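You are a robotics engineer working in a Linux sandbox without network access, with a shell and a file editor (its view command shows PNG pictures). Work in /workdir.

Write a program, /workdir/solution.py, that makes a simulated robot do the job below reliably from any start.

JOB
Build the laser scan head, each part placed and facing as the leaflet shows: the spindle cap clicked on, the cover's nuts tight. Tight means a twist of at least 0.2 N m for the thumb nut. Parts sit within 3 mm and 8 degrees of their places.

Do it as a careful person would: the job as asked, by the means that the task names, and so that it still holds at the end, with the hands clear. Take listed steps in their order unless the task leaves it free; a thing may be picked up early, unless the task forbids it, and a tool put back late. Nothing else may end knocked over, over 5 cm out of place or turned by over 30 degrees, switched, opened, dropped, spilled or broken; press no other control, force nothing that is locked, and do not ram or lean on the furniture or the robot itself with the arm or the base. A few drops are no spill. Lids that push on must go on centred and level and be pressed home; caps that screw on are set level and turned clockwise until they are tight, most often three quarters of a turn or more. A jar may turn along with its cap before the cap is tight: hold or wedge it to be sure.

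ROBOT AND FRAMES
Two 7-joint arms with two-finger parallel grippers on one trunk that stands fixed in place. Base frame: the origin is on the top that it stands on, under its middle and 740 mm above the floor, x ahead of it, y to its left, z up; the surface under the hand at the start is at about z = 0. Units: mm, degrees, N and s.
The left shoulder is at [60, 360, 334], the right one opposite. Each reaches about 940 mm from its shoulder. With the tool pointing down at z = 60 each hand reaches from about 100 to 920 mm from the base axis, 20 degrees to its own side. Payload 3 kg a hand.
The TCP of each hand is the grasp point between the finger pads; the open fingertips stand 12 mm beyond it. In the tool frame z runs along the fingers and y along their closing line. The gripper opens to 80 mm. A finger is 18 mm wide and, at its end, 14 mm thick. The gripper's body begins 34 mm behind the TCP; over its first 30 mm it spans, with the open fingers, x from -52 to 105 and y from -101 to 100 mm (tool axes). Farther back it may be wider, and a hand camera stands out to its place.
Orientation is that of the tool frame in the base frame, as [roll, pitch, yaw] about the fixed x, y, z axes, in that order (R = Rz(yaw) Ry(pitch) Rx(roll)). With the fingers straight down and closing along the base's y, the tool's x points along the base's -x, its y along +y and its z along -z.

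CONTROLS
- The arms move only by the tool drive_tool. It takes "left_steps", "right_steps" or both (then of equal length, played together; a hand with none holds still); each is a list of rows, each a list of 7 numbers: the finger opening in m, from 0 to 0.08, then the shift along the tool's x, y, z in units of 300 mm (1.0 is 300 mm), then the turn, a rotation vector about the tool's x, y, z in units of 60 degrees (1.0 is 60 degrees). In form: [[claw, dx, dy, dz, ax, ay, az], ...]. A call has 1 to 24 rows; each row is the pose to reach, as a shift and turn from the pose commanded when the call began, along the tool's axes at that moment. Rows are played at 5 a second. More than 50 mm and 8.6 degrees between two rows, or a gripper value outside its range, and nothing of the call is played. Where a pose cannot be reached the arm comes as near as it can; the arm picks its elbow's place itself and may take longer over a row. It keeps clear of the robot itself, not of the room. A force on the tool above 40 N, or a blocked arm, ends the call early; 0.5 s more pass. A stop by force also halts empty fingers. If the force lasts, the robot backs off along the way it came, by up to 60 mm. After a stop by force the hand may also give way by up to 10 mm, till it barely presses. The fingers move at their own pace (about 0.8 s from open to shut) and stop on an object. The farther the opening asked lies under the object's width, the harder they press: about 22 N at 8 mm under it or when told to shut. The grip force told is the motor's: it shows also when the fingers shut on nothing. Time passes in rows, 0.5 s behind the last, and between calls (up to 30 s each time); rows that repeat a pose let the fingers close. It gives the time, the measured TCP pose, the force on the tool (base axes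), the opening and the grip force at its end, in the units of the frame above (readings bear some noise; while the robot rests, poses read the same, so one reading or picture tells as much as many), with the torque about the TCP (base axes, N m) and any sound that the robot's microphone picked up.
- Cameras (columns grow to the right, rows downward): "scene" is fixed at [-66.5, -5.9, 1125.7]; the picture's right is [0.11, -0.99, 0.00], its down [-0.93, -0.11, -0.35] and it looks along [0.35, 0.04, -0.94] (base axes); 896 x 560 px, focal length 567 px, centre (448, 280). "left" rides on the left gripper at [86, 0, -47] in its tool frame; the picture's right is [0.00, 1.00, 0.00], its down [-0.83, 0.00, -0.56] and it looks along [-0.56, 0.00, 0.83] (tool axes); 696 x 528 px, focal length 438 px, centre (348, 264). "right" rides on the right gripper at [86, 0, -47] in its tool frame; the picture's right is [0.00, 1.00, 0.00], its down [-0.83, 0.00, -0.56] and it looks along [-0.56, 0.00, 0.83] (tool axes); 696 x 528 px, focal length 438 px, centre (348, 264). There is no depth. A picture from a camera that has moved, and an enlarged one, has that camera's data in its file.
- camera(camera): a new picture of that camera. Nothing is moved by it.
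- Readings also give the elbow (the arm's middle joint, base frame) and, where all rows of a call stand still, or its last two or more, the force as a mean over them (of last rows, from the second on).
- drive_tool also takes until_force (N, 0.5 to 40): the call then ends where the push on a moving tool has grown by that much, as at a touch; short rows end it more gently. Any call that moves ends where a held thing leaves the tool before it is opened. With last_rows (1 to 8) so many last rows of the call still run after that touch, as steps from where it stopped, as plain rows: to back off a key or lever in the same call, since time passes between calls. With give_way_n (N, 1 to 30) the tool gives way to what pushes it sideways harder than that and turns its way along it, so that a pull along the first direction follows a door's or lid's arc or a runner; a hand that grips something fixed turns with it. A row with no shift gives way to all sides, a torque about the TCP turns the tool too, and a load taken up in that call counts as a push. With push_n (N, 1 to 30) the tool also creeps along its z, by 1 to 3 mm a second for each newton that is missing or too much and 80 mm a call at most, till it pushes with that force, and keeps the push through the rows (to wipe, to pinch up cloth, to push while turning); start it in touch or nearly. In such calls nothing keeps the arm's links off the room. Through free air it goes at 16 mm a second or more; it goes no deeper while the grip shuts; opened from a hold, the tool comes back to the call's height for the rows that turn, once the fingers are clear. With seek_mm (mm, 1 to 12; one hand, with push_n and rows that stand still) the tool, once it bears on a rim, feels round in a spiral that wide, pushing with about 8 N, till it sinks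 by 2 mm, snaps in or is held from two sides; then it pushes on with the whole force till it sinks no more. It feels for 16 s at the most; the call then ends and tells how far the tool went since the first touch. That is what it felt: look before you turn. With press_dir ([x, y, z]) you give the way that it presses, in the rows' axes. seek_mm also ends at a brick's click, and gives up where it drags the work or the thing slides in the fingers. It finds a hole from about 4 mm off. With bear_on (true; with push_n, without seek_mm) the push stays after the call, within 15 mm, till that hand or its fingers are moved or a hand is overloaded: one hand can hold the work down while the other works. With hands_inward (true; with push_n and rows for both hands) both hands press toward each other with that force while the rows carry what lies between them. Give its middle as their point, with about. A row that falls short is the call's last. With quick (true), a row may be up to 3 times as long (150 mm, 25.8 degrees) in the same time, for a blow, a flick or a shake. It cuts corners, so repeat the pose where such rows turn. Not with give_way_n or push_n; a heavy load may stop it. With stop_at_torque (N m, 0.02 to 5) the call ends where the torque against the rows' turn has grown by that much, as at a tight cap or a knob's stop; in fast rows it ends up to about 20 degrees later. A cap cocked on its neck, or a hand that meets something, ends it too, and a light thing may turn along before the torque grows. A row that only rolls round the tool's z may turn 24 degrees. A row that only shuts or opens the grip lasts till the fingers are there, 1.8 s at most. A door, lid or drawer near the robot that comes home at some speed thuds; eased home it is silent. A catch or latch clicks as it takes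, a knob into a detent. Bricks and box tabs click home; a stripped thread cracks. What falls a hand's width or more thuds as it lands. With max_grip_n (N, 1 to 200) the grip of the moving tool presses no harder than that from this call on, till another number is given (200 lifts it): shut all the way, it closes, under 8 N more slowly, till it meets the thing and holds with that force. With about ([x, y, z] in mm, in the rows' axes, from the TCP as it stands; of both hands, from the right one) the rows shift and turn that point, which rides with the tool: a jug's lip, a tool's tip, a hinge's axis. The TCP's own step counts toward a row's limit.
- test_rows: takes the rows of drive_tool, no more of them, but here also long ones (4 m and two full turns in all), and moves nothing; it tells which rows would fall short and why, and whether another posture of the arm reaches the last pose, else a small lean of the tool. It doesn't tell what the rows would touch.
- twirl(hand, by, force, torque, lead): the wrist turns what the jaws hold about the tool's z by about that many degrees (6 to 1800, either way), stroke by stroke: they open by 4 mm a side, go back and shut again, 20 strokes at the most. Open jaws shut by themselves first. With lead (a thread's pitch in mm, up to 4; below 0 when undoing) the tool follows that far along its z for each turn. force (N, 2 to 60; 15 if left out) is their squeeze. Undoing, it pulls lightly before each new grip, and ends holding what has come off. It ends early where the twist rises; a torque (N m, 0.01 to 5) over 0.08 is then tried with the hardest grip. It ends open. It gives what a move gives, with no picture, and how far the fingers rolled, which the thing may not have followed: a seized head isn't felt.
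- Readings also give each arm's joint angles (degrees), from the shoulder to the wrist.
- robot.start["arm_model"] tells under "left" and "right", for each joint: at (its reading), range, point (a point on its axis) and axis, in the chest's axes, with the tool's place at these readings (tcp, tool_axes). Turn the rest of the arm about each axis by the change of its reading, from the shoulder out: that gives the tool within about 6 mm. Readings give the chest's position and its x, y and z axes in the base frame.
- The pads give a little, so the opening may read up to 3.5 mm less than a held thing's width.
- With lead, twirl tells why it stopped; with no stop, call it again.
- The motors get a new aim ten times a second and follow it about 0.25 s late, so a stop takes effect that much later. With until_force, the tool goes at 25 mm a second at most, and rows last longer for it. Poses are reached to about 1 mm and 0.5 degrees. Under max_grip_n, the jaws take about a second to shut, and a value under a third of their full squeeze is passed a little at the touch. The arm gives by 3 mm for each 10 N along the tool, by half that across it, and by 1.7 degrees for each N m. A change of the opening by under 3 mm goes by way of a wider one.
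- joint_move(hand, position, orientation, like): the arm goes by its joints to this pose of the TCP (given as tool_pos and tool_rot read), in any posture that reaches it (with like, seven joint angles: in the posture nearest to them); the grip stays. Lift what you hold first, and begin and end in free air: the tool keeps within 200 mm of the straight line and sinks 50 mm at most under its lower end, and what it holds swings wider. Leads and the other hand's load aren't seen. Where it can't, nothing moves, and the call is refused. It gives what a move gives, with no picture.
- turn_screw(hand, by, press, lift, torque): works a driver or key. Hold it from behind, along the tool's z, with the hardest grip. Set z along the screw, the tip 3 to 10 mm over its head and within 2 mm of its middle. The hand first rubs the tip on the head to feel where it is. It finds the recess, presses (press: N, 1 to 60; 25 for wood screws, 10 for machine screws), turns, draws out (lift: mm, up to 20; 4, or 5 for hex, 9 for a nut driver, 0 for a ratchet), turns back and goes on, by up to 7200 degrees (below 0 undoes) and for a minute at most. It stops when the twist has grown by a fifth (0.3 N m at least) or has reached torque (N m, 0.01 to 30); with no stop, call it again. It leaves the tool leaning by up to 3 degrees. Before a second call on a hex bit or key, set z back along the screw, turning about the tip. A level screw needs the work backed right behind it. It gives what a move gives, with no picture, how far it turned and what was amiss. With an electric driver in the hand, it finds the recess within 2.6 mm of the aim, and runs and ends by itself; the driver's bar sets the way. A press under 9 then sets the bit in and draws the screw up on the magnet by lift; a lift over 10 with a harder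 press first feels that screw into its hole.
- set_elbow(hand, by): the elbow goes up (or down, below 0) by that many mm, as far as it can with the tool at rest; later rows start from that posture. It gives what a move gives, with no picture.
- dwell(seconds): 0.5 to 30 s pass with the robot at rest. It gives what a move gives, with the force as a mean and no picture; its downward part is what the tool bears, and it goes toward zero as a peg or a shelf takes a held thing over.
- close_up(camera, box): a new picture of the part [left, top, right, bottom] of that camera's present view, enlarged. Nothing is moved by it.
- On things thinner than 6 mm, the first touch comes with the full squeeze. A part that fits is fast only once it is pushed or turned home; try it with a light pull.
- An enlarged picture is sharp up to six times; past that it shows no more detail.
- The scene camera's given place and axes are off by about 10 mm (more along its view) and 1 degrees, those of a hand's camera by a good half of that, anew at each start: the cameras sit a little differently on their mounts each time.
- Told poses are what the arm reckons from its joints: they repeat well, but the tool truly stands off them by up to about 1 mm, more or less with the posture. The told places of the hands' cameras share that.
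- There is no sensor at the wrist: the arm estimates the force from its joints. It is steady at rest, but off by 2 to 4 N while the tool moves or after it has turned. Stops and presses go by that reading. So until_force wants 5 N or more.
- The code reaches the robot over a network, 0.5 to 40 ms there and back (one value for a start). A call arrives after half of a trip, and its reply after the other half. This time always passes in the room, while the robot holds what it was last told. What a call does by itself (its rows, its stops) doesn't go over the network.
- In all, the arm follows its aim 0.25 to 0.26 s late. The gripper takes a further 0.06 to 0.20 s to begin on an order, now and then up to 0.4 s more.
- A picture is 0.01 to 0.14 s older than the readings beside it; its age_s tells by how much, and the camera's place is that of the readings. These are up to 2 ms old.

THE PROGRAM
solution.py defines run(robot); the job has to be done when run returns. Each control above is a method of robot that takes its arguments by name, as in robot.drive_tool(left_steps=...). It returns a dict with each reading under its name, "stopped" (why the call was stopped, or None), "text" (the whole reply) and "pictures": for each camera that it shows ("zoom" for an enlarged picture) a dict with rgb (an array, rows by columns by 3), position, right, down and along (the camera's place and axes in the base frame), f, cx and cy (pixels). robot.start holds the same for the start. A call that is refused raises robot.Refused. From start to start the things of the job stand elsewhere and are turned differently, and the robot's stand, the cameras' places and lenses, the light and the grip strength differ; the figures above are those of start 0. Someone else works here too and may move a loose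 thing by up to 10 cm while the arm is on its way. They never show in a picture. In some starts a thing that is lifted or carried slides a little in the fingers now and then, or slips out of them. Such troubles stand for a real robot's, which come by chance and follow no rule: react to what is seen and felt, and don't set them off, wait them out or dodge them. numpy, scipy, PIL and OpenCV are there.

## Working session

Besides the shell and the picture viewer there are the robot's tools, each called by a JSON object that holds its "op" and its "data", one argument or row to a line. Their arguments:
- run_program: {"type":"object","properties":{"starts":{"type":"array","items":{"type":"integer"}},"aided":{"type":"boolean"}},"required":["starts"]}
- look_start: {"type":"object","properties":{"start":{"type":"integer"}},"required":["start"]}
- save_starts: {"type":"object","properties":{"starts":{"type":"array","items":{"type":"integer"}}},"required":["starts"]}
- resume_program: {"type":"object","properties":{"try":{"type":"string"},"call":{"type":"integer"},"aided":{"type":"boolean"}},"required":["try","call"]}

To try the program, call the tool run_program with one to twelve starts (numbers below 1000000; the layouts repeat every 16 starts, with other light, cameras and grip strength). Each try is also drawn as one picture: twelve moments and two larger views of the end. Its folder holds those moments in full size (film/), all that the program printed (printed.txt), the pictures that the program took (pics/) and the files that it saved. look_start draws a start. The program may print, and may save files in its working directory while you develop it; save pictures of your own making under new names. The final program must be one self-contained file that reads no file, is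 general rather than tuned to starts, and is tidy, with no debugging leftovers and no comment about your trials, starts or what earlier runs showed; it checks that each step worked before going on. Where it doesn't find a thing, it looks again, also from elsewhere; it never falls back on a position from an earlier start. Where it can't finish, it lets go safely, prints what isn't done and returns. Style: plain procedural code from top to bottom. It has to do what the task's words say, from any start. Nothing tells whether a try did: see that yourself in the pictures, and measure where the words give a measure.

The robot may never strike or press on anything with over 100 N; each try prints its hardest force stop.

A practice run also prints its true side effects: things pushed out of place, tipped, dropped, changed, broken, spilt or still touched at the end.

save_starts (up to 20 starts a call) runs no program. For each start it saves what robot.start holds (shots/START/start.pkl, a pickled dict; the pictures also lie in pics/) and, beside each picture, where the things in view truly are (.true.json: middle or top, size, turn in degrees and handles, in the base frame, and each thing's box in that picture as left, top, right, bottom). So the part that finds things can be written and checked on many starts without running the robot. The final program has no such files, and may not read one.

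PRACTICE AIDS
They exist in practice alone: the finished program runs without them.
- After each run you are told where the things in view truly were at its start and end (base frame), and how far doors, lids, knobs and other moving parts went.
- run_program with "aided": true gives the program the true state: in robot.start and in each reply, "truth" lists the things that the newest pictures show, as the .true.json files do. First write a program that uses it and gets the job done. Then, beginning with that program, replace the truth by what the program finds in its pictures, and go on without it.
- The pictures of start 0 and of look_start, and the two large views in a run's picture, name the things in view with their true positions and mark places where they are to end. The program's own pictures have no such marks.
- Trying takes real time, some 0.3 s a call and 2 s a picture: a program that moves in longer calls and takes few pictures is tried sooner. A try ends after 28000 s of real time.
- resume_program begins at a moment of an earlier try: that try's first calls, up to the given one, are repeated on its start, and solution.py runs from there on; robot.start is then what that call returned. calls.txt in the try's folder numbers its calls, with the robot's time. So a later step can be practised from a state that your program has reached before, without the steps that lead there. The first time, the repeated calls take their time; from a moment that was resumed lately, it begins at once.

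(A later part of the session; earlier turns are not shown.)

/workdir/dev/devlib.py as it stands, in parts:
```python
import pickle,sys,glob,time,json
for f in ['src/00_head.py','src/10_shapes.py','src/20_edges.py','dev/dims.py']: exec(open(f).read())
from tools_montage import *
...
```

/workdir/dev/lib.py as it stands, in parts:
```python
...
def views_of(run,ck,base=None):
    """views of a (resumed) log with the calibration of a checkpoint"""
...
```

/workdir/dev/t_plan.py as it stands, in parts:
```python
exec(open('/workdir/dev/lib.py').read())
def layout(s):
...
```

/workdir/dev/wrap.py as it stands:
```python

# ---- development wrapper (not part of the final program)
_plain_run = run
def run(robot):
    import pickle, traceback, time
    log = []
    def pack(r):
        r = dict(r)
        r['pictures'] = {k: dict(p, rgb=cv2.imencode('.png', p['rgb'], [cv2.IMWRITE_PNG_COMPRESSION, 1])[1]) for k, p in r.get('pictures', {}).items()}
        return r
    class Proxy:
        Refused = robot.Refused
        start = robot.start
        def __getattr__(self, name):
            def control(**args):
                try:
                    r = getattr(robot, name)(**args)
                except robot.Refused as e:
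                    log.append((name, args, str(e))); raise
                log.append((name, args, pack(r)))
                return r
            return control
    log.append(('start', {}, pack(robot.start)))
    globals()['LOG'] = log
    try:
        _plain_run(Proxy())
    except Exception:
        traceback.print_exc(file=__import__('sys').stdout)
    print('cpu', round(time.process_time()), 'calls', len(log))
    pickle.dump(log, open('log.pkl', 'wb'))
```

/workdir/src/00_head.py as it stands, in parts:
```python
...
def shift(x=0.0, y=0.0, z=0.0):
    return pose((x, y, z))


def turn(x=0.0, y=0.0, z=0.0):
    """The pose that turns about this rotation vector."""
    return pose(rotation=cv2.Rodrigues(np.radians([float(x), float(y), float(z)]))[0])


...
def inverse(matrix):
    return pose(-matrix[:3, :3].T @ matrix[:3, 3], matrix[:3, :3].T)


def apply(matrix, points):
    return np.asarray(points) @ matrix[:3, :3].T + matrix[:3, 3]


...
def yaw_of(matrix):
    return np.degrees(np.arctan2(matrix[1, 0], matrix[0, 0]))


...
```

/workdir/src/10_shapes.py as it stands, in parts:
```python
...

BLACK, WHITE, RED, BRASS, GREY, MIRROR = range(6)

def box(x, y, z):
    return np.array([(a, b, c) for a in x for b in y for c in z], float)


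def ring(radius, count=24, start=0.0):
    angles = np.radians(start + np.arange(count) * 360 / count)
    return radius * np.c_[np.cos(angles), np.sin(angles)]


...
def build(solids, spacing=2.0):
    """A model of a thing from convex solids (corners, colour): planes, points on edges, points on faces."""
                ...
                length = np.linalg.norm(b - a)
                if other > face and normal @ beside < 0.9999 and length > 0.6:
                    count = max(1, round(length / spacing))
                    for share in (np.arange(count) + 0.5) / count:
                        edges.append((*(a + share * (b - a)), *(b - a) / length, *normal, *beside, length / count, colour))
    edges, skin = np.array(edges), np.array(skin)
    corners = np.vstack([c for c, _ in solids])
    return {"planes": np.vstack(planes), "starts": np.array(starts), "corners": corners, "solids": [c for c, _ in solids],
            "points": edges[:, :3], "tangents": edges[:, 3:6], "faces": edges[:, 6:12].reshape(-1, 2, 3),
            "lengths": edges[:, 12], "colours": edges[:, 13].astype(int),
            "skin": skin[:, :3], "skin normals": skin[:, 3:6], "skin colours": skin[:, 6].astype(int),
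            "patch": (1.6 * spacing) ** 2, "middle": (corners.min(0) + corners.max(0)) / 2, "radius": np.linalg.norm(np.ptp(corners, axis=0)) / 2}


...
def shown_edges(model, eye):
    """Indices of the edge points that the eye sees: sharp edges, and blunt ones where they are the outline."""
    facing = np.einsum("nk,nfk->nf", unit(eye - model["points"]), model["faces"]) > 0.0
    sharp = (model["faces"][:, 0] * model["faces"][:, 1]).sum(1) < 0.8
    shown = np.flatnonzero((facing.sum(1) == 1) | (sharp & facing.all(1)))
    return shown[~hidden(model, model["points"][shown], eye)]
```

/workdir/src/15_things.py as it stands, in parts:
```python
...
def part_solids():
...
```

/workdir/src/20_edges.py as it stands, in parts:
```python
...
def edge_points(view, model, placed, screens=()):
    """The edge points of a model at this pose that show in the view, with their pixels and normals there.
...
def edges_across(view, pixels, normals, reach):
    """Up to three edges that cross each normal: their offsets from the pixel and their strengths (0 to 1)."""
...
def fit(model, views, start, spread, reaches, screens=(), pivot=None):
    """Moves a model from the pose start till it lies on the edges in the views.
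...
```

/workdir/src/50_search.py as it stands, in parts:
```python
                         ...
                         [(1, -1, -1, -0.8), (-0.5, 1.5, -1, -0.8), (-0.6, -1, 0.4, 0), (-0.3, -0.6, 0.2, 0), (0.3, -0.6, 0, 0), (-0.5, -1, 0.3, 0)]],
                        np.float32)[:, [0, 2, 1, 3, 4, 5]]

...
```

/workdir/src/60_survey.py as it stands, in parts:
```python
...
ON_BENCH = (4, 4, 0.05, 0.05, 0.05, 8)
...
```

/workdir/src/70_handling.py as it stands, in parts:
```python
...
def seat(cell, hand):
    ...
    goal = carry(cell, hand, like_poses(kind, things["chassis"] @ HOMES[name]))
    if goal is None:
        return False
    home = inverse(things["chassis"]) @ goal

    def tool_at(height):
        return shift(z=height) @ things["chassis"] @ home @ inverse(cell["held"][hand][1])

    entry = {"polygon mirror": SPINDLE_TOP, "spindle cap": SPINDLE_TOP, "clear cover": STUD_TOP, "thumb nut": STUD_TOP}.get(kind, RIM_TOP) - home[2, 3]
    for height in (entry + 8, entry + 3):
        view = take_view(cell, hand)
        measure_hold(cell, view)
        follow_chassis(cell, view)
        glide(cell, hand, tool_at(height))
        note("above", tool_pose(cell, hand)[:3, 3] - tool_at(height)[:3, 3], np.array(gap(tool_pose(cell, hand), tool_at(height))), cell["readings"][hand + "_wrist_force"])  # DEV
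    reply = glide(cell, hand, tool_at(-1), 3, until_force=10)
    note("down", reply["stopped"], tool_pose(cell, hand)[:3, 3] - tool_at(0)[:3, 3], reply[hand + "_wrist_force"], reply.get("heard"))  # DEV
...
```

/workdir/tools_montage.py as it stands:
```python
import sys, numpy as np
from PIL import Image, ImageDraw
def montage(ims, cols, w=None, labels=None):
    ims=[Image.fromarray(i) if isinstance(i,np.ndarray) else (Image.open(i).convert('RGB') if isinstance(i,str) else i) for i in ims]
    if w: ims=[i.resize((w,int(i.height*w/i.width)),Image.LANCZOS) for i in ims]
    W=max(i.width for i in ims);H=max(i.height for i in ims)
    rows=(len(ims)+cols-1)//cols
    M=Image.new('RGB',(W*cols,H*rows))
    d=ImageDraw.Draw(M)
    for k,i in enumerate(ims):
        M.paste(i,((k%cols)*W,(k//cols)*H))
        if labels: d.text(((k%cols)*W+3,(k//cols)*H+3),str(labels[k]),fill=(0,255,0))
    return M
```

View /workdir/view/p.png

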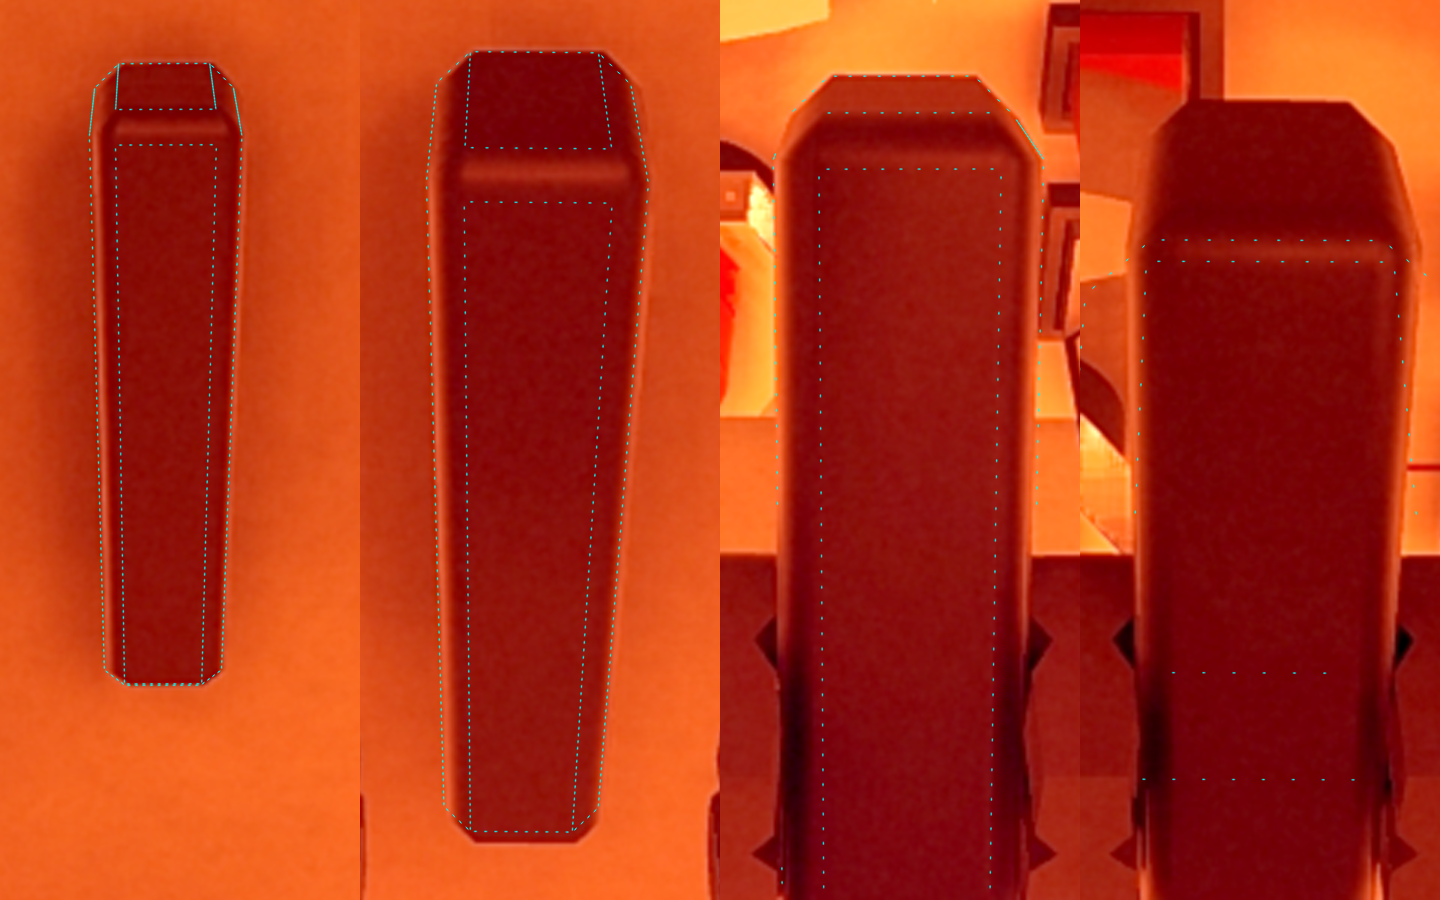

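```bash
cd /workdir && python - <<'E'
p='src/10_shapes.py'; s=open(p).read()
s=s.replace('BLACK, WHITE, RED, BRASS, GREY, MIRROR = range(6)','BLACK, WHITE, RED, BRASS, GREY, MIRROR, SMOOTH_BLACK = range(7)')
s=s.replace('''    sharp = (model["faces"][:, 0] * model["faces"][:, 1]).sum(1) < 0.8
''','''    sharp = ((model["faces"][:, 0] * model["faces"][:, 1]).sum(1) < 0.8) & (model["colours"] != SMOOTH_BLACK)
''')
s=s.replace('''def ring(radius''','''def bevelled_box(x, y, z, bevel):
    return np.vstack([box(*(np.add(span, (cut, -cut)) for span, cut in zip((x, y, z), cuts))) for cuts in bevel * (1 - np.eye(3))])


def ring(radius''')
open(p,'w').write(s)
p='src/50_search.py'; s=open(p).read()
s=s.replace('[:, [0, 2, 1, 3, 4, 5]]','[:, [0, 2, 1, 3, 4, 5, 0]]')
open(p,'w').write(s)
E
cat > /tmp/q.py <<'E'
exec(open('/workdir/dev/lib.py').read())
from PIL import Image
cell,V=views_of('014_start7','014_start7/ck_276')
P=shift(291,-389)@turn(z=-51)
rings=part_solids()['clear cover'][1:]
def handle(a,b,c,z0,z1):
    return build([(bevelled_box((-a,a),(-b,b),(z0,z1),c),SMOOTH_BLACK)]+rings,1.0)
def ends(M,v,Q):
    s,px,n=edge_points(v,M,Q); off,st=edges_across(v,px,n,8); p=M['points'][s]; t=M['tangents'][s]
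    out=[]
    for name,m in (('near',(p[:,0]<-30)&(p[:,0]>-50)&(abs(t[:,1])>.99)),('far',(p[:,0]>30)&(p[:,0]<50)&(abs(t[:,1])>.99)),('ringnear',(p[:,0]>120)&(p[:,0]<122)),('ringfar',(p[:,0]>134))):
        if m.any(): out.append(f'{name} {np.median(off[m,0]*np.sign(n[m,1])*np.linalg.norm(apply(Q,p[m])-v["camera"][:3,3],axis=1)/v["f"]):.2f}')
    return out
for dims in ((40,8,2.7,4,24),(40,8,2.7,1.3,24),(39,8,2.7,4,24)):
    M=handle(*dims)
    for k in (280,282):
        Q=P@shift(0,-1.1)
        print(dims,k,ends(M,V[k],Q),end=' ')
        Q,q=fit(M,[V[k]],P,ON_BENCH,(3,2,1.5,1,.7,.5,.4)); print((inverse(P)@Q)[:3,3],round(yaw_of(Q),2),round(q,2),ends(M,V[k],Q))
E
python /tmp/q.py
```

```text
(40, 8, 2.7, 4, 24) 280 ['near -0.26', 'far -0.59', 'ringnear -0.09', 'ringfar -0.17'] [-0.31 -0.77 -0.03] -50.51 0.78 ['near 0.10', 'far -0.31', 'ringnear 0.01', 'ringfar 0.09']
(40, 8, 2.7, 4, 24) 282 ['near 0.79', 'far 1.36', 'ringnear 2.14'] [ 2.57 -1.21 -0.03] -50.77 0.83 ['near -1.60', 'far -0.27', 'ringnear 0.39']
(40, 8, 2.7, 1.3, 24) 280 ['near 0.47', 'far -0.59', 'ringnear -0.09', 'ringfar -0.17'] [ 0.3  -0.76 -0.05] -50.51 0.75 ['near 0.27', 'far -0.74', 'ringnear -0.19', 'ringfar -0.10']
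(40, 8, 2.7, 1.3, 24) 282 ['near 1.91', 'far 1.36', 'ringnear 2.14'] [ 2.21 -1.21 -0.02] -50.77 0.81 ['near -0.14', 'far -0.10', 'ringnear 0.59']
(39, 8, 2.7, 4, 24) 280 ['near -1.31', 'far 0.19', 'ringnear -0.09', 'ringfar -0.17'] [ 0.04 -0.73 -0.03] -50.53 0.86 ['near -1.45', 'far 0.19', 'ringnear -0.13', 'ringfar -0.03']
(39, 8, 2.7, 4, 24) 282 ['near -0.16', 'far 2.00', 'ringnear 2.14'] [ 3.23 -1.2  -0.03] -50.74 0.81 ['near 0.38', 'far -0.10', 'ringnear 0.15']
```

```bash
cd /workdir && ls -la . src dev && wc -l src/* && cat build.sh
```

```text
.:
total 128
drwxr-xr-x  9 agent agent  4096 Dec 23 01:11 .
drwxr-xr-x 22 root  root   4096 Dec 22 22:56 ..
-rwxr-xr-x  1 agent agent   281 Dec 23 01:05 build.sh
drwxr-xr-x  2 agent agent  4096 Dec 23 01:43 dev
-rw-r--r--  1 agent agent     0 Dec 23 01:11 notes.txt
drwxr-xr-x  2 agent agent  4096 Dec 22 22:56 pics
drwxr-xr-x 29 agent agent  4096 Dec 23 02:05 runs
drwxr-xr-x 16 agent agent  4096 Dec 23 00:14 shots
-rw-r--r--  1 agent agent 73815 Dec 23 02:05 solution.py
drwxr-xr-x  2 agent agent  4096 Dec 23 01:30 src
drwxr-xr-x  3 agent agent  4096 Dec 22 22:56 start0
-rw-r--r--  1 agent agent   648 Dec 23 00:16 tools_montage.py
drwxr-xr-x  2 agent agent  4096 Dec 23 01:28 view

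dev:
total 12020
drwxr-xr-x 2 agent agent     4096 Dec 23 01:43 .
drwxr-xr-x 9 agent agent     4096 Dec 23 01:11 ..
-rw-r--r-- 1 agent agent 12195808 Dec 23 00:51 colours.npy
-rw-r--r-- 1 agent agent     1208 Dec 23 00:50 colours.py
-rw-r--r-- 1 agent agent     3366 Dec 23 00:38 devlib.py
-rw-r--r-- 1 agent agent     4490 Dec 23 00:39 dims.py
-rw-r--r-- 1 agent agent     1146 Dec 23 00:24 kin0.py
-rw-r--r-- 1 agent agent     4134 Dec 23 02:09 lib.py
-rw-r--r-- 1 agent agent      975 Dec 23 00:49 mk_mounts.py
-rw-r--r-- 1 agent agent     1410 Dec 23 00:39 mounts.pkl
-rw-r--r-- 1 agent agent     1772 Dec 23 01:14 notes.py
-rw-r--r-- 1 agent agent     4097 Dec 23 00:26 plan0.py
-rw-r--r-- 1 agent agent     4093 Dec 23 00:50 survey_mounts.pkl
-rw-r--r-- 1 agent agent     1488 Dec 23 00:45 survey_run.py
-rw-r--r-- 1 agent agent     1094 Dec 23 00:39 t1.py
-rw-r--r-- 1 agent agent     1245 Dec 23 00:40 t2.py
-rw-r--r-- 1 agent agent     1703 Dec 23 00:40 t3.py
-rw-r--r-- 1 agent agent     1236 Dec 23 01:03 t_big.py
-rw-r--r-- 1 agent agent     1634 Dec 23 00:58 t_find.py
-rw-r--r-- 1 agent agent     1376 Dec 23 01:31 t_plan.py
-rw-r--r-- 1 agent agent     1114 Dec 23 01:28 topmap.py
-rw-r--r-- 1 agent agent     1075 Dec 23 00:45 wrap.py
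-rw-r--r-- 1 agent agent     1161 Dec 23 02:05 x1.py
-rw-r--r-- 1 agent agent      955 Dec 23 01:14 x_hand.py
-rw-r--r-- 1 agent agent     1635 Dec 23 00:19 xlib.py

src:
total 96
drwxr-xr-x 2 agent agent  4096 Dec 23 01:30 .
drwxr-xr-x 9 agent agent  4096 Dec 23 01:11 ..
-rw-r--r-- 1 agent agent  2195 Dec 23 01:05 00_head.py
-rw-r--r-- 1 agent agent  4253 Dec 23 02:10 10_shapes.py
-rw-r--r-- 1 agent agent  7276 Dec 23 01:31 15_things.py
-rw-r--r-- 1 agent agent  4913 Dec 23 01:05 20_edges.py
-rw-r--r-- 1 agent agent  5751 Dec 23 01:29 30_arm.py
-rw-r--r-- 1 agent agent 11328 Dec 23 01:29 40_motion.py
-rw-r--r-- 1 agent agent  3975 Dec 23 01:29 45_views.py
-rw-r--r-- 1 agent agent  7316 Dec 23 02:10 50_search.py
-rw-r--r-- 1 agent agent  8127 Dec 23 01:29 60_survey.py
-rw-r--r-- 1 agent agent  5922 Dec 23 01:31 65_plans.py
-rw-r--r-- 1 agent agent  7668 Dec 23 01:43 70_handling.py
-rw-r--r-- 1 agent agent  1307 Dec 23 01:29 90_run.py
   78 src/00_head.py
   80 src/10_shapes.py
  112 src/15_things.py
   86 src/20_edges.py
  110 src/30_arm.py
  226 src/40_motion.py
   72 src/45_views.py
  126 src/50_search.py
  170 src/60_survey.py
  114 src/65_plans.py
  159 src/70_handling.py
   30 src/90_run.py
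 1363 total
#!/bin/bash
# ./build.sh [dev|final] [extra file]
cd /workdir
if [ "$1" = final ]; then cat src/*.py | grep -v '# DEV$' > solution.py; else cat src/*.py dev/notes.py $2 dev/wrap.py > solution.py; fi
python -c "import ast;ast.parse(open('solution.py').read())" && wc -l solution.py
```

```bash
cd /workdir && cat src/00_head.py src/10_shapes.py src/15_things.py
```

```text
"""Builds the laser scan head with two arms, guided by the hand cameras.

Lengths are in mm and angles in degrees. A pose is a 4x4 matrix; where nothing else is said, it is
given in the robot's base frame.
"""
import cv2
import numpy as np
from scipy import fft, ndimage
from scipy.optimize import least_squares
from scipy.spatial import ConvexHull, cKDTree
from scipy.spatial.transform import Rotation

HANDS = ("left", "right")


# ---------------------------------------------------------------- poses

def pose(position=(0, 0, 0), rotation=None):
    matrix = np.eye(4)
    matrix[:3, 3] = position
    if rotation is not None:
        matrix[:3, :3] = rotation
    return matrix


def shift(x=0.0, y=0.0, z=0.0):
    return pose((x, y, z))


def turn(x=0.0, y=0.0, z=0.0):
    """The pose that turns about this rotation vector."""
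    return pose(rotation=cv2.Rodrigues(np.radians([float(x), float(y), float(z)]))[0])


def nudge(numbers):
    """The pose of a shift (three numbers) and a turn (three more)."""
    return shift(*numbers[:3]) @ turn(*numbers[3:])


def inverse(matrix):
    return pose(-matrix[:3, :3].T @ matrix[:3, 3], matrix[:3, :3].T)


def apply(matrix, points):
    return np.asarray(points) @ matrix[:3, :3].T + matrix[:3, 3]


def turn_vector(matrix):
    return Rotation.from_matrix(matrix[:3, :3]).as_rotvec(degrees=True)


def gap(a, b):
    """How far two poses lie apart: (mm, degrees)."""
    return np.linalg.norm(a[:3, 3] - b[:3, 3]), np.linalg.norm(turn_vector(inverse(a) @ b))


def blend(a, b, share):
    between = inverse(a) @ b
    return a @ shift(*between[:3, 3] * share) @ turn(*turn_vector(between) * share)


def yaw_of(matrix):
    return np.degrees(np.arctan2(matrix[1, 0], matrix[0, 0]))


def tilt_of(matrix):
    return np.degrees(np.arccos(np.clip(matrix[2, 2], -1, 1)))


def downward(position, yaw, lean=0.0):
    """A tool pose with the fingers down and its x toward yaw; a lean above 0 raises the camera's side."""
    return shift(*position) @ turn(z=yaw) @ turn(x=180) @ turn(y=lean)


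def unit(vectors):
    vectors = np.asarray(vectors, float)
    return vectors / np.maximum(np.linalg.norm(vectors, axis=-1, keepdims=True), 1e-12)

# ---------------------------------------------------------------- shapes

BLACK, WHITE, RED, BRASS, GREY, MIRROR, SMOOTH_BLACK = range(7)


def box(x, y, z):
    return np.array([(a, b, c) for a in x for b in y for c in z], float)


def bevelled_box(x, y, z, bevel):
    return np.vstack([box(*(np.add(span, (cut, -cut)) for span, cut in zip((x, y, z), cuts))) for cuts in bevel * (1 - np.eye(3))])


def ring(radius, count=24, start=0.0):
    angles = np.radians(start + np.arange(count) * 360 / count)
    return radius * np.c_[np.cos(angles), np.sin(angles)]


def prism(outline, levels, axis=2):
    """Corners of an outline that is drawn out along an axis; the outline lies in the two other axes."""
    return np.vstack([np.insert(np.array(outline, float), axis, level, 1) for level in levels])


def build(solids, spacing=2.0):
    """A model of a thing from convex solids (corners, colour): planes, points on edges, points on faces."""
    planes, starts, edges, skin = [], [], [], []
    for corners, colour in solids:
        hull = ConvexHull(corners)
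        starts.append(sum(map(len, planes)))
        planes.append(np.unique(hull.equations.round(5) + 0.0, axis=0))
        for face, (simplex, neighbours) in enumerate(zip(hull.simplices, hull.neighbors)):
            normal = hull.equations[face, :3]
            a, b, c = corners[simplex]
            count = np.linalg.norm(np.cross(b - a, c - a)) / 2 / (1.6 * spacing) ** 2
            for k in range(int(count + (face * 0.618) % 1)):
                u, v = (0.5 + (k + face) * 0.7549) % 1, (0.5 + (k + face) * 0.5698) % 1
                u, v = (1 - u, 1 - v) if u + v > 1 else (u, v)
                skin.append((*(a + u * (b - a) + v * (c - a)), *normal, colour))
            for k, other in enumerate(neighbours):
                beside = hull.equations[other, :3]
                a, b = corners[np.delete(simplex, k)]
                length = np.linalg.norm(b - a)
                if other > face and normal @ beside < 0.9999 and length > 0.6:
                    count = max(1, round(length / spacing))
                    for share in (np.arange(count) + 0.5) / count:
                        edges.append((*(a + share * (b - a)), *(b - a) / length, *normal, *beside, length / count, colour))
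    edges, skin = np.array(edges), np.array(skin)
    corners = np.vstack([c for c, _ in solids])
    return {"planes": np.vstack(planes), "starts": np.array(starts), "corners": corners, "solids": [c for c, _ in solids],
            "points": edges[:, :3], "tangents": edges[:, 3:6], "faces": edges[:, 6:12].reshape(-1, 2, 3),
            "lengths": edges[:, 12], "colours": edges[:, 13].astype(int),
            "skin": skin[:, :3], "skin normals": skin[:, 3:6], "skin colours": skin[:, 6].astype(int),
            "patch": (1.6 * spacing) ** 2, "middle": (corners.min(0) + corners.max(0)) / 2, "radius": np.linalg.norm(np.ptp(corners, axis=0)) / 2}


def distances(model, points):
    """About how far points, given in the model's frame, lie outside it."""
    return np.maximum.reduceat(points @ model["planes"][:, :3].T + model["planes"][:, 3], model["starts"], 1).min(1)


def hidden(model, points, eye):
    """Which points the model hides from the eye; all in the model's frame."""
    rays = unit(eye - points).astype(np.float32)
    planes = model["planes"].astype(np.float32)
    outside = points.astype(np.float32) @ planes[:, :3].T + planes[:, 3] + 0.02
    rate = rays @ planes[:, :3].T
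    with np.errstate(divide="ignore", invalid="ignore"):
        reach = -outside / rate
    enter = np.maximum.reduceat(np.where(rate < 0, reach, 0), model["starts"], 1)
    leave = np.minimum.reduceat(np.where(rate >= 0, reach, 1e6), model["starts"], 1)
    return (leave > np.maximum(enter, 0)).any(1)


def shown_edges(model, eye):
    """Indices of the edge points that the eye sees: sharp edges, and blunt ones where they are the outline."""
    facing = np.einsum("nk,nfk->nf", unit(eye - model["points"]), model["faces"]) > 0.0
    sharp = ((model["faces"][:, 0] * model["faces"][:, 1]).sum(1) < 0.8) & (model["colours"] != SMOOTH_BLACK)
    shown = np.flatnonzero((facing.sum(1) == 1) | (sharp & facing.all(1)))
    return shown[~hidden(model, model["points"][shown], eye)]

# ---------------------------------------------------------------- the things of the job

PLATE_TOP, RIM_TOP, HUB_TOP, SPINDLE_TOP, POST_TOP, STUD_TOP = 14, 22, 32, 57, 62, 72
POLYGON_HEIGHT, COVER_THICKNESS, STUD_X = 14, 4, 128
SPINDLE = (80, -36)

# Middle of each pocket on the chassis and half the footprint of its part. Parts face along the chassis' x.
POCKETS = {"laser module": (-88, 50, 20, 13), "corner mirror": (90, 50, 13, 13), "collimator lens": (-32, 50, 7, 16),
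           "slit plate": (6, 50, 7, 16), "beam shaper": (44, 50, 7, 16), "scan lens": (12, -36, 8, 28),
           "sloped mirror": (-42, -36, 11, 25), "beam sensor": (-94, -50, 9, 11)}


def block(half_x, half_y, height):
    return box((-half_x, half_x), (-half_y, half_y), (1, height))


def pocket_walls(x, y, half_x, half_y):
    section = [(0.4, PLATE_TOP), (0.4, RIM_TOP - 1.3), (1.6, RIM_TOP), (4.4, RIM_TOP), (4.4, PLATE_TOP)]
    signs = [(1, 1), (-1, 1), (-1, -1), (1, -1)]
    return [(np.array([(x + a * (half_x + out), y + b * (half_y + out), z) for a, b in pair for out, z in section]), GREY)
            for pair in zip(signs, signs[1:] + signs[:1])]


def chassis_solids():
    solids = [(box((-139.7, 139.7), (-84.7, 84.7), (2.8, PLATE_TOP)), WHITE)]
    for pocket in POCKETS.values():
        solids += pocket_walls(*pocket)
    for x in (-STUD_X, STUD_X):
        solids += [(prism(ring(5.5, 6, 30) + (x, y), (PLATE_TOP, POST_TOP)), BRASS) for y in (-73, 0, 73)]
        solids.append((np.vstack([prism(ring(2.9, 12) + (x, 0), (POST_TOP, STUD_TOP - 1.5)),
                                  prism(ring(2, 12) + (x, 0), (STUD_TOP,))]), WHITE))
    return solids + [(prism(ring(17.9) + SPINDLE, (PLATE_TOP, 27.8)), BLACK),
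                     (prism(ring(11) + SPINDLE, (27.8, HUB_TOP)), BLACK),
                     (np.vstack([prism(ring(4, 12) + SPINDLE, (HUB_TOP, 51)), prism(ring(1.5, 12) + SPINDLE, (SPINDLE_TOP,))]), WHITE)]


def part_solids():
    arch = [(-16, 1), (16, 1)] + [(16 * np.cos(a), 25 + 16 * np.sin(a)) for a in np.linspace(0, np.pi, 13)]
    lens = [(side * (8 - 5 * y * y), 28 * y) for side in (-1, 1) for y in np.linspace(-1, 1, 11)]
    slope = [(x + out, 25 - x + out) for x in (-9.2, 9.2) for out in (0, 0.6)]
    return {
        "laser module": [(block(20, 13, 37), BLACK), (prism(ring(8) + (0, 25), (20, 29.6), 0), BRASS),
                         (prism([(-10, 15.7), (10, 15.7), (0, 33.7)], (-13.1, -13), 1), WHITE)]
        + [(box((x - 0.9, x + 0.9), (-13, 13), (37, 41)), BLACK) for x in -17 + 6.6 * np.arange(6)],
        "corner mirror": [(block(13, 13, 12), WHITE), (prism([(13, 13), (-13, 13), (13, -13)], (12, 40)), BLACK),
                          (apply(turn(z=45), box((-0.8, 0), (-15, 15), (13, 37))), MIRROR)],
        "collimator lens": [(prism(arch, (-7, 7), 0), BLACK), (prism(ring(11.1) + (0, 25), (-7.1, 7.1), 0), WHITE)],
        "slit plate": [(block(7, 16, 42), WHITE), (box((-7.1, 7.1), (-8.1, 8.1), (23.3, 26.6)), BLACK)],
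        "beam shaper": [(block(7, 16, 36), RED), (box((-7.3, 7.3), (-11, 11), (20.1, 30.2)), WHITE)],
        "polygon mirror": [(prism(ring(27, 6, 30), (0, POLYGON_HEIGHT)), MIRROR),
                           (prism(ring(4.35, 16), (-0.1, POLYGON_HEIGHT + 0.1)), BLACK)],
        "spindle cap": [(prism(ring(10), (0, 14)), RED), (prism(ring(4.3, 16), (-0.1, 0)), BLACK)],
        "scan lens": [(block(8, 28, 14), RED), (prism(lens, (14, 35)), WHITE)],
        "sloped mirror": [(prism([(-11, 1), (11, 1), (11, 14), (-11, 36)], (-25, 25), 1), BLACK),
                          (prism(slope, (-23, 23), 1), MIRROR)],
        "beam sensor": [(block(9, 11, 32), WHITE), (prism(ring(6) + (0, 24), (9, 14.6), 0), BLACK)],
        "clear cover": [(box((-39.3, 39.3), (-7.3, 7.3), (COVER_THICKNESS, 23.5)), BLACK)]
        + [(prism(ring(radius, 16) + (x, 0), (COVER_THICKNESS - 0.1, COVER_THICKNESS + lift)), colour)
           for x in (-STUD_X, STUD_X) for radius, lift, colour in ((7.3, 0, BLACK), (3.8, 0.1, MIRROR))],
        "thumb nut": [(prism(ring(13.3), (6, 18)), BLACK), (prism(ring(9.5), (0, 6)), BRASS),
                      (prism(ring(3.3, 16), (-0.1, 18.1)), BLACK)]}


MODELS = {kind: build(solids) for kind, solids in part_solids().items()}
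MODELS["chassis"] = build(chassis_solids(), 3.0)
MODELS["leaflet"] = build([(prism([(-96, 2), (-92, 0), (42, 263), (38, 265)], (-210, 210), 0), WHITE)], 8.0)


# Points all over each thing, to keep clear of. The cover's plate hardly shows in pictures, so its model lacks it.
BODIES = {kind: np.vstack([model["points"], model["skin"]]) for kind, model in MODELS.items()}
BODIES["clear cover"] = np.vstack([BODIES["clear cover"], box(np.linspace(-140, 140, 41), np.linspace(-85, 85, 25), (0, COVER_THICKNESS))])

# Where each part belongs on the chassis, in the leaflet's order.
HOMES = {kind: shift(*POCKETS[kind][:2], PLATE_TOP) for kind in ("laser module", "corner mirror", "collimator lens", "slit plate", "beam shaper")}
HOMES |= {"polygon mirror": shift(*SPINDLE, HUB_TOP), "spindle cap": shift(*SPINDLE, HUB_TOP + POLYGON_HEIGHT)}
HOMES |= {kind: shift(*POCKETS[kind][:2], PLATE_TOP) for kind in ("beam sensor", "sloped mirror", "scan lens")}
HOMES |= {"clear cover": shift(z=POST_TOP), "thumb nut 1": shift(STUD_X, 0, POST_TOP + COVER_THICKNESS),
          "thumb nut 2": shift(-STUD_X, 0, POST_TOP + COVER_THICKNESS)}

# How each part can be gripped: what speaks against it, the place of the TCP, the direction of the tool's x, and the width.
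GRIPS = {"laser module": [(0, (1, 0, 30), 0, 26), (3, (4.8, 0, 30), 90, 49.6)],
         "corner mirror": [(0, (7.5, 0, 30), 0, 26), (0, (0, 7.5, 30), 90, 26), (1, (6.2, 6.2, 30), 135, 19.2)],
         "collimator lens": [(0, (0, 0, 28), 0, 32), (1, (0, 0, 29), 90, 14)],
         "slit plate": [(0, (0, 0, 30), 0, 32), (1, (0, 0, 30), 90, 14)],
         "beam shaper": [(0, (0, 0, 29), 0, 32), (1, (0, 0, 29), 90, 14)],
         "polygon mirror": [(0, (0, 0, 14.5), 90, 46.8)], "spindle cap": [(0, (0, 0, 15), 0, 20)],
         "beam sensor": [(0, (0, 0, 29), 0, 22), (3, (2.8, 0, 29), 90, 23.6)],
         "sloped mirror": [(0, (-3, 0, 28), 0, 50), (4, (0, 0, 14.5), 90, 22), (6, (0, 14, 14.5), 90, 22), (6, (0, -14, 14.5), 90, 22)],
         "scan lens": [(0, (0, 0, 29), 0, 56), (3, (0, 0, 17), 90, 16)],
         "clear cover": [(0, (0, 0, 19), 0, 14.6)], "thumb nut": [(0, (0, 0, 17), 0, 26.6)]}

# Into how many like views a thing falls when it is turned about its upright axis.
SYMMETRY = {"laser module": 1, "corner mirror": 1, "collimator lens": 2, "slit plate": 2, "beam shaper": 2, "polygon mirror": 6,
            "spindle cap": 16, "beam sensor": 1, "sloped mirror": 1, "scan lens": 2, "clear cover": 2, "thumb nut": 10, "chassis": 1}
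SMALL_PARTS = [kind for kind in SYMMETRY if kind not in ("clear cover", "chassis")]


def kind_of(name):
    return name.rstrip(" 12")


def standing(kind, step):
    return [turn(z=yaw) for yaw in np.arange(0, 360 / SYMMETRY[kind], step)]


def like_poses(kind, placed):
    """The poses in which a thing looks as it does in this one."""
    return [placed @ turn(z=360 * k / SYMMETRY[kind]) for k in range(SYMMETRY[kind])]


def nearest_like(kind, placed, wanted):
    return min(like_poses(kind, placed), key=lambda like: gap(like, wanted)[1])
```

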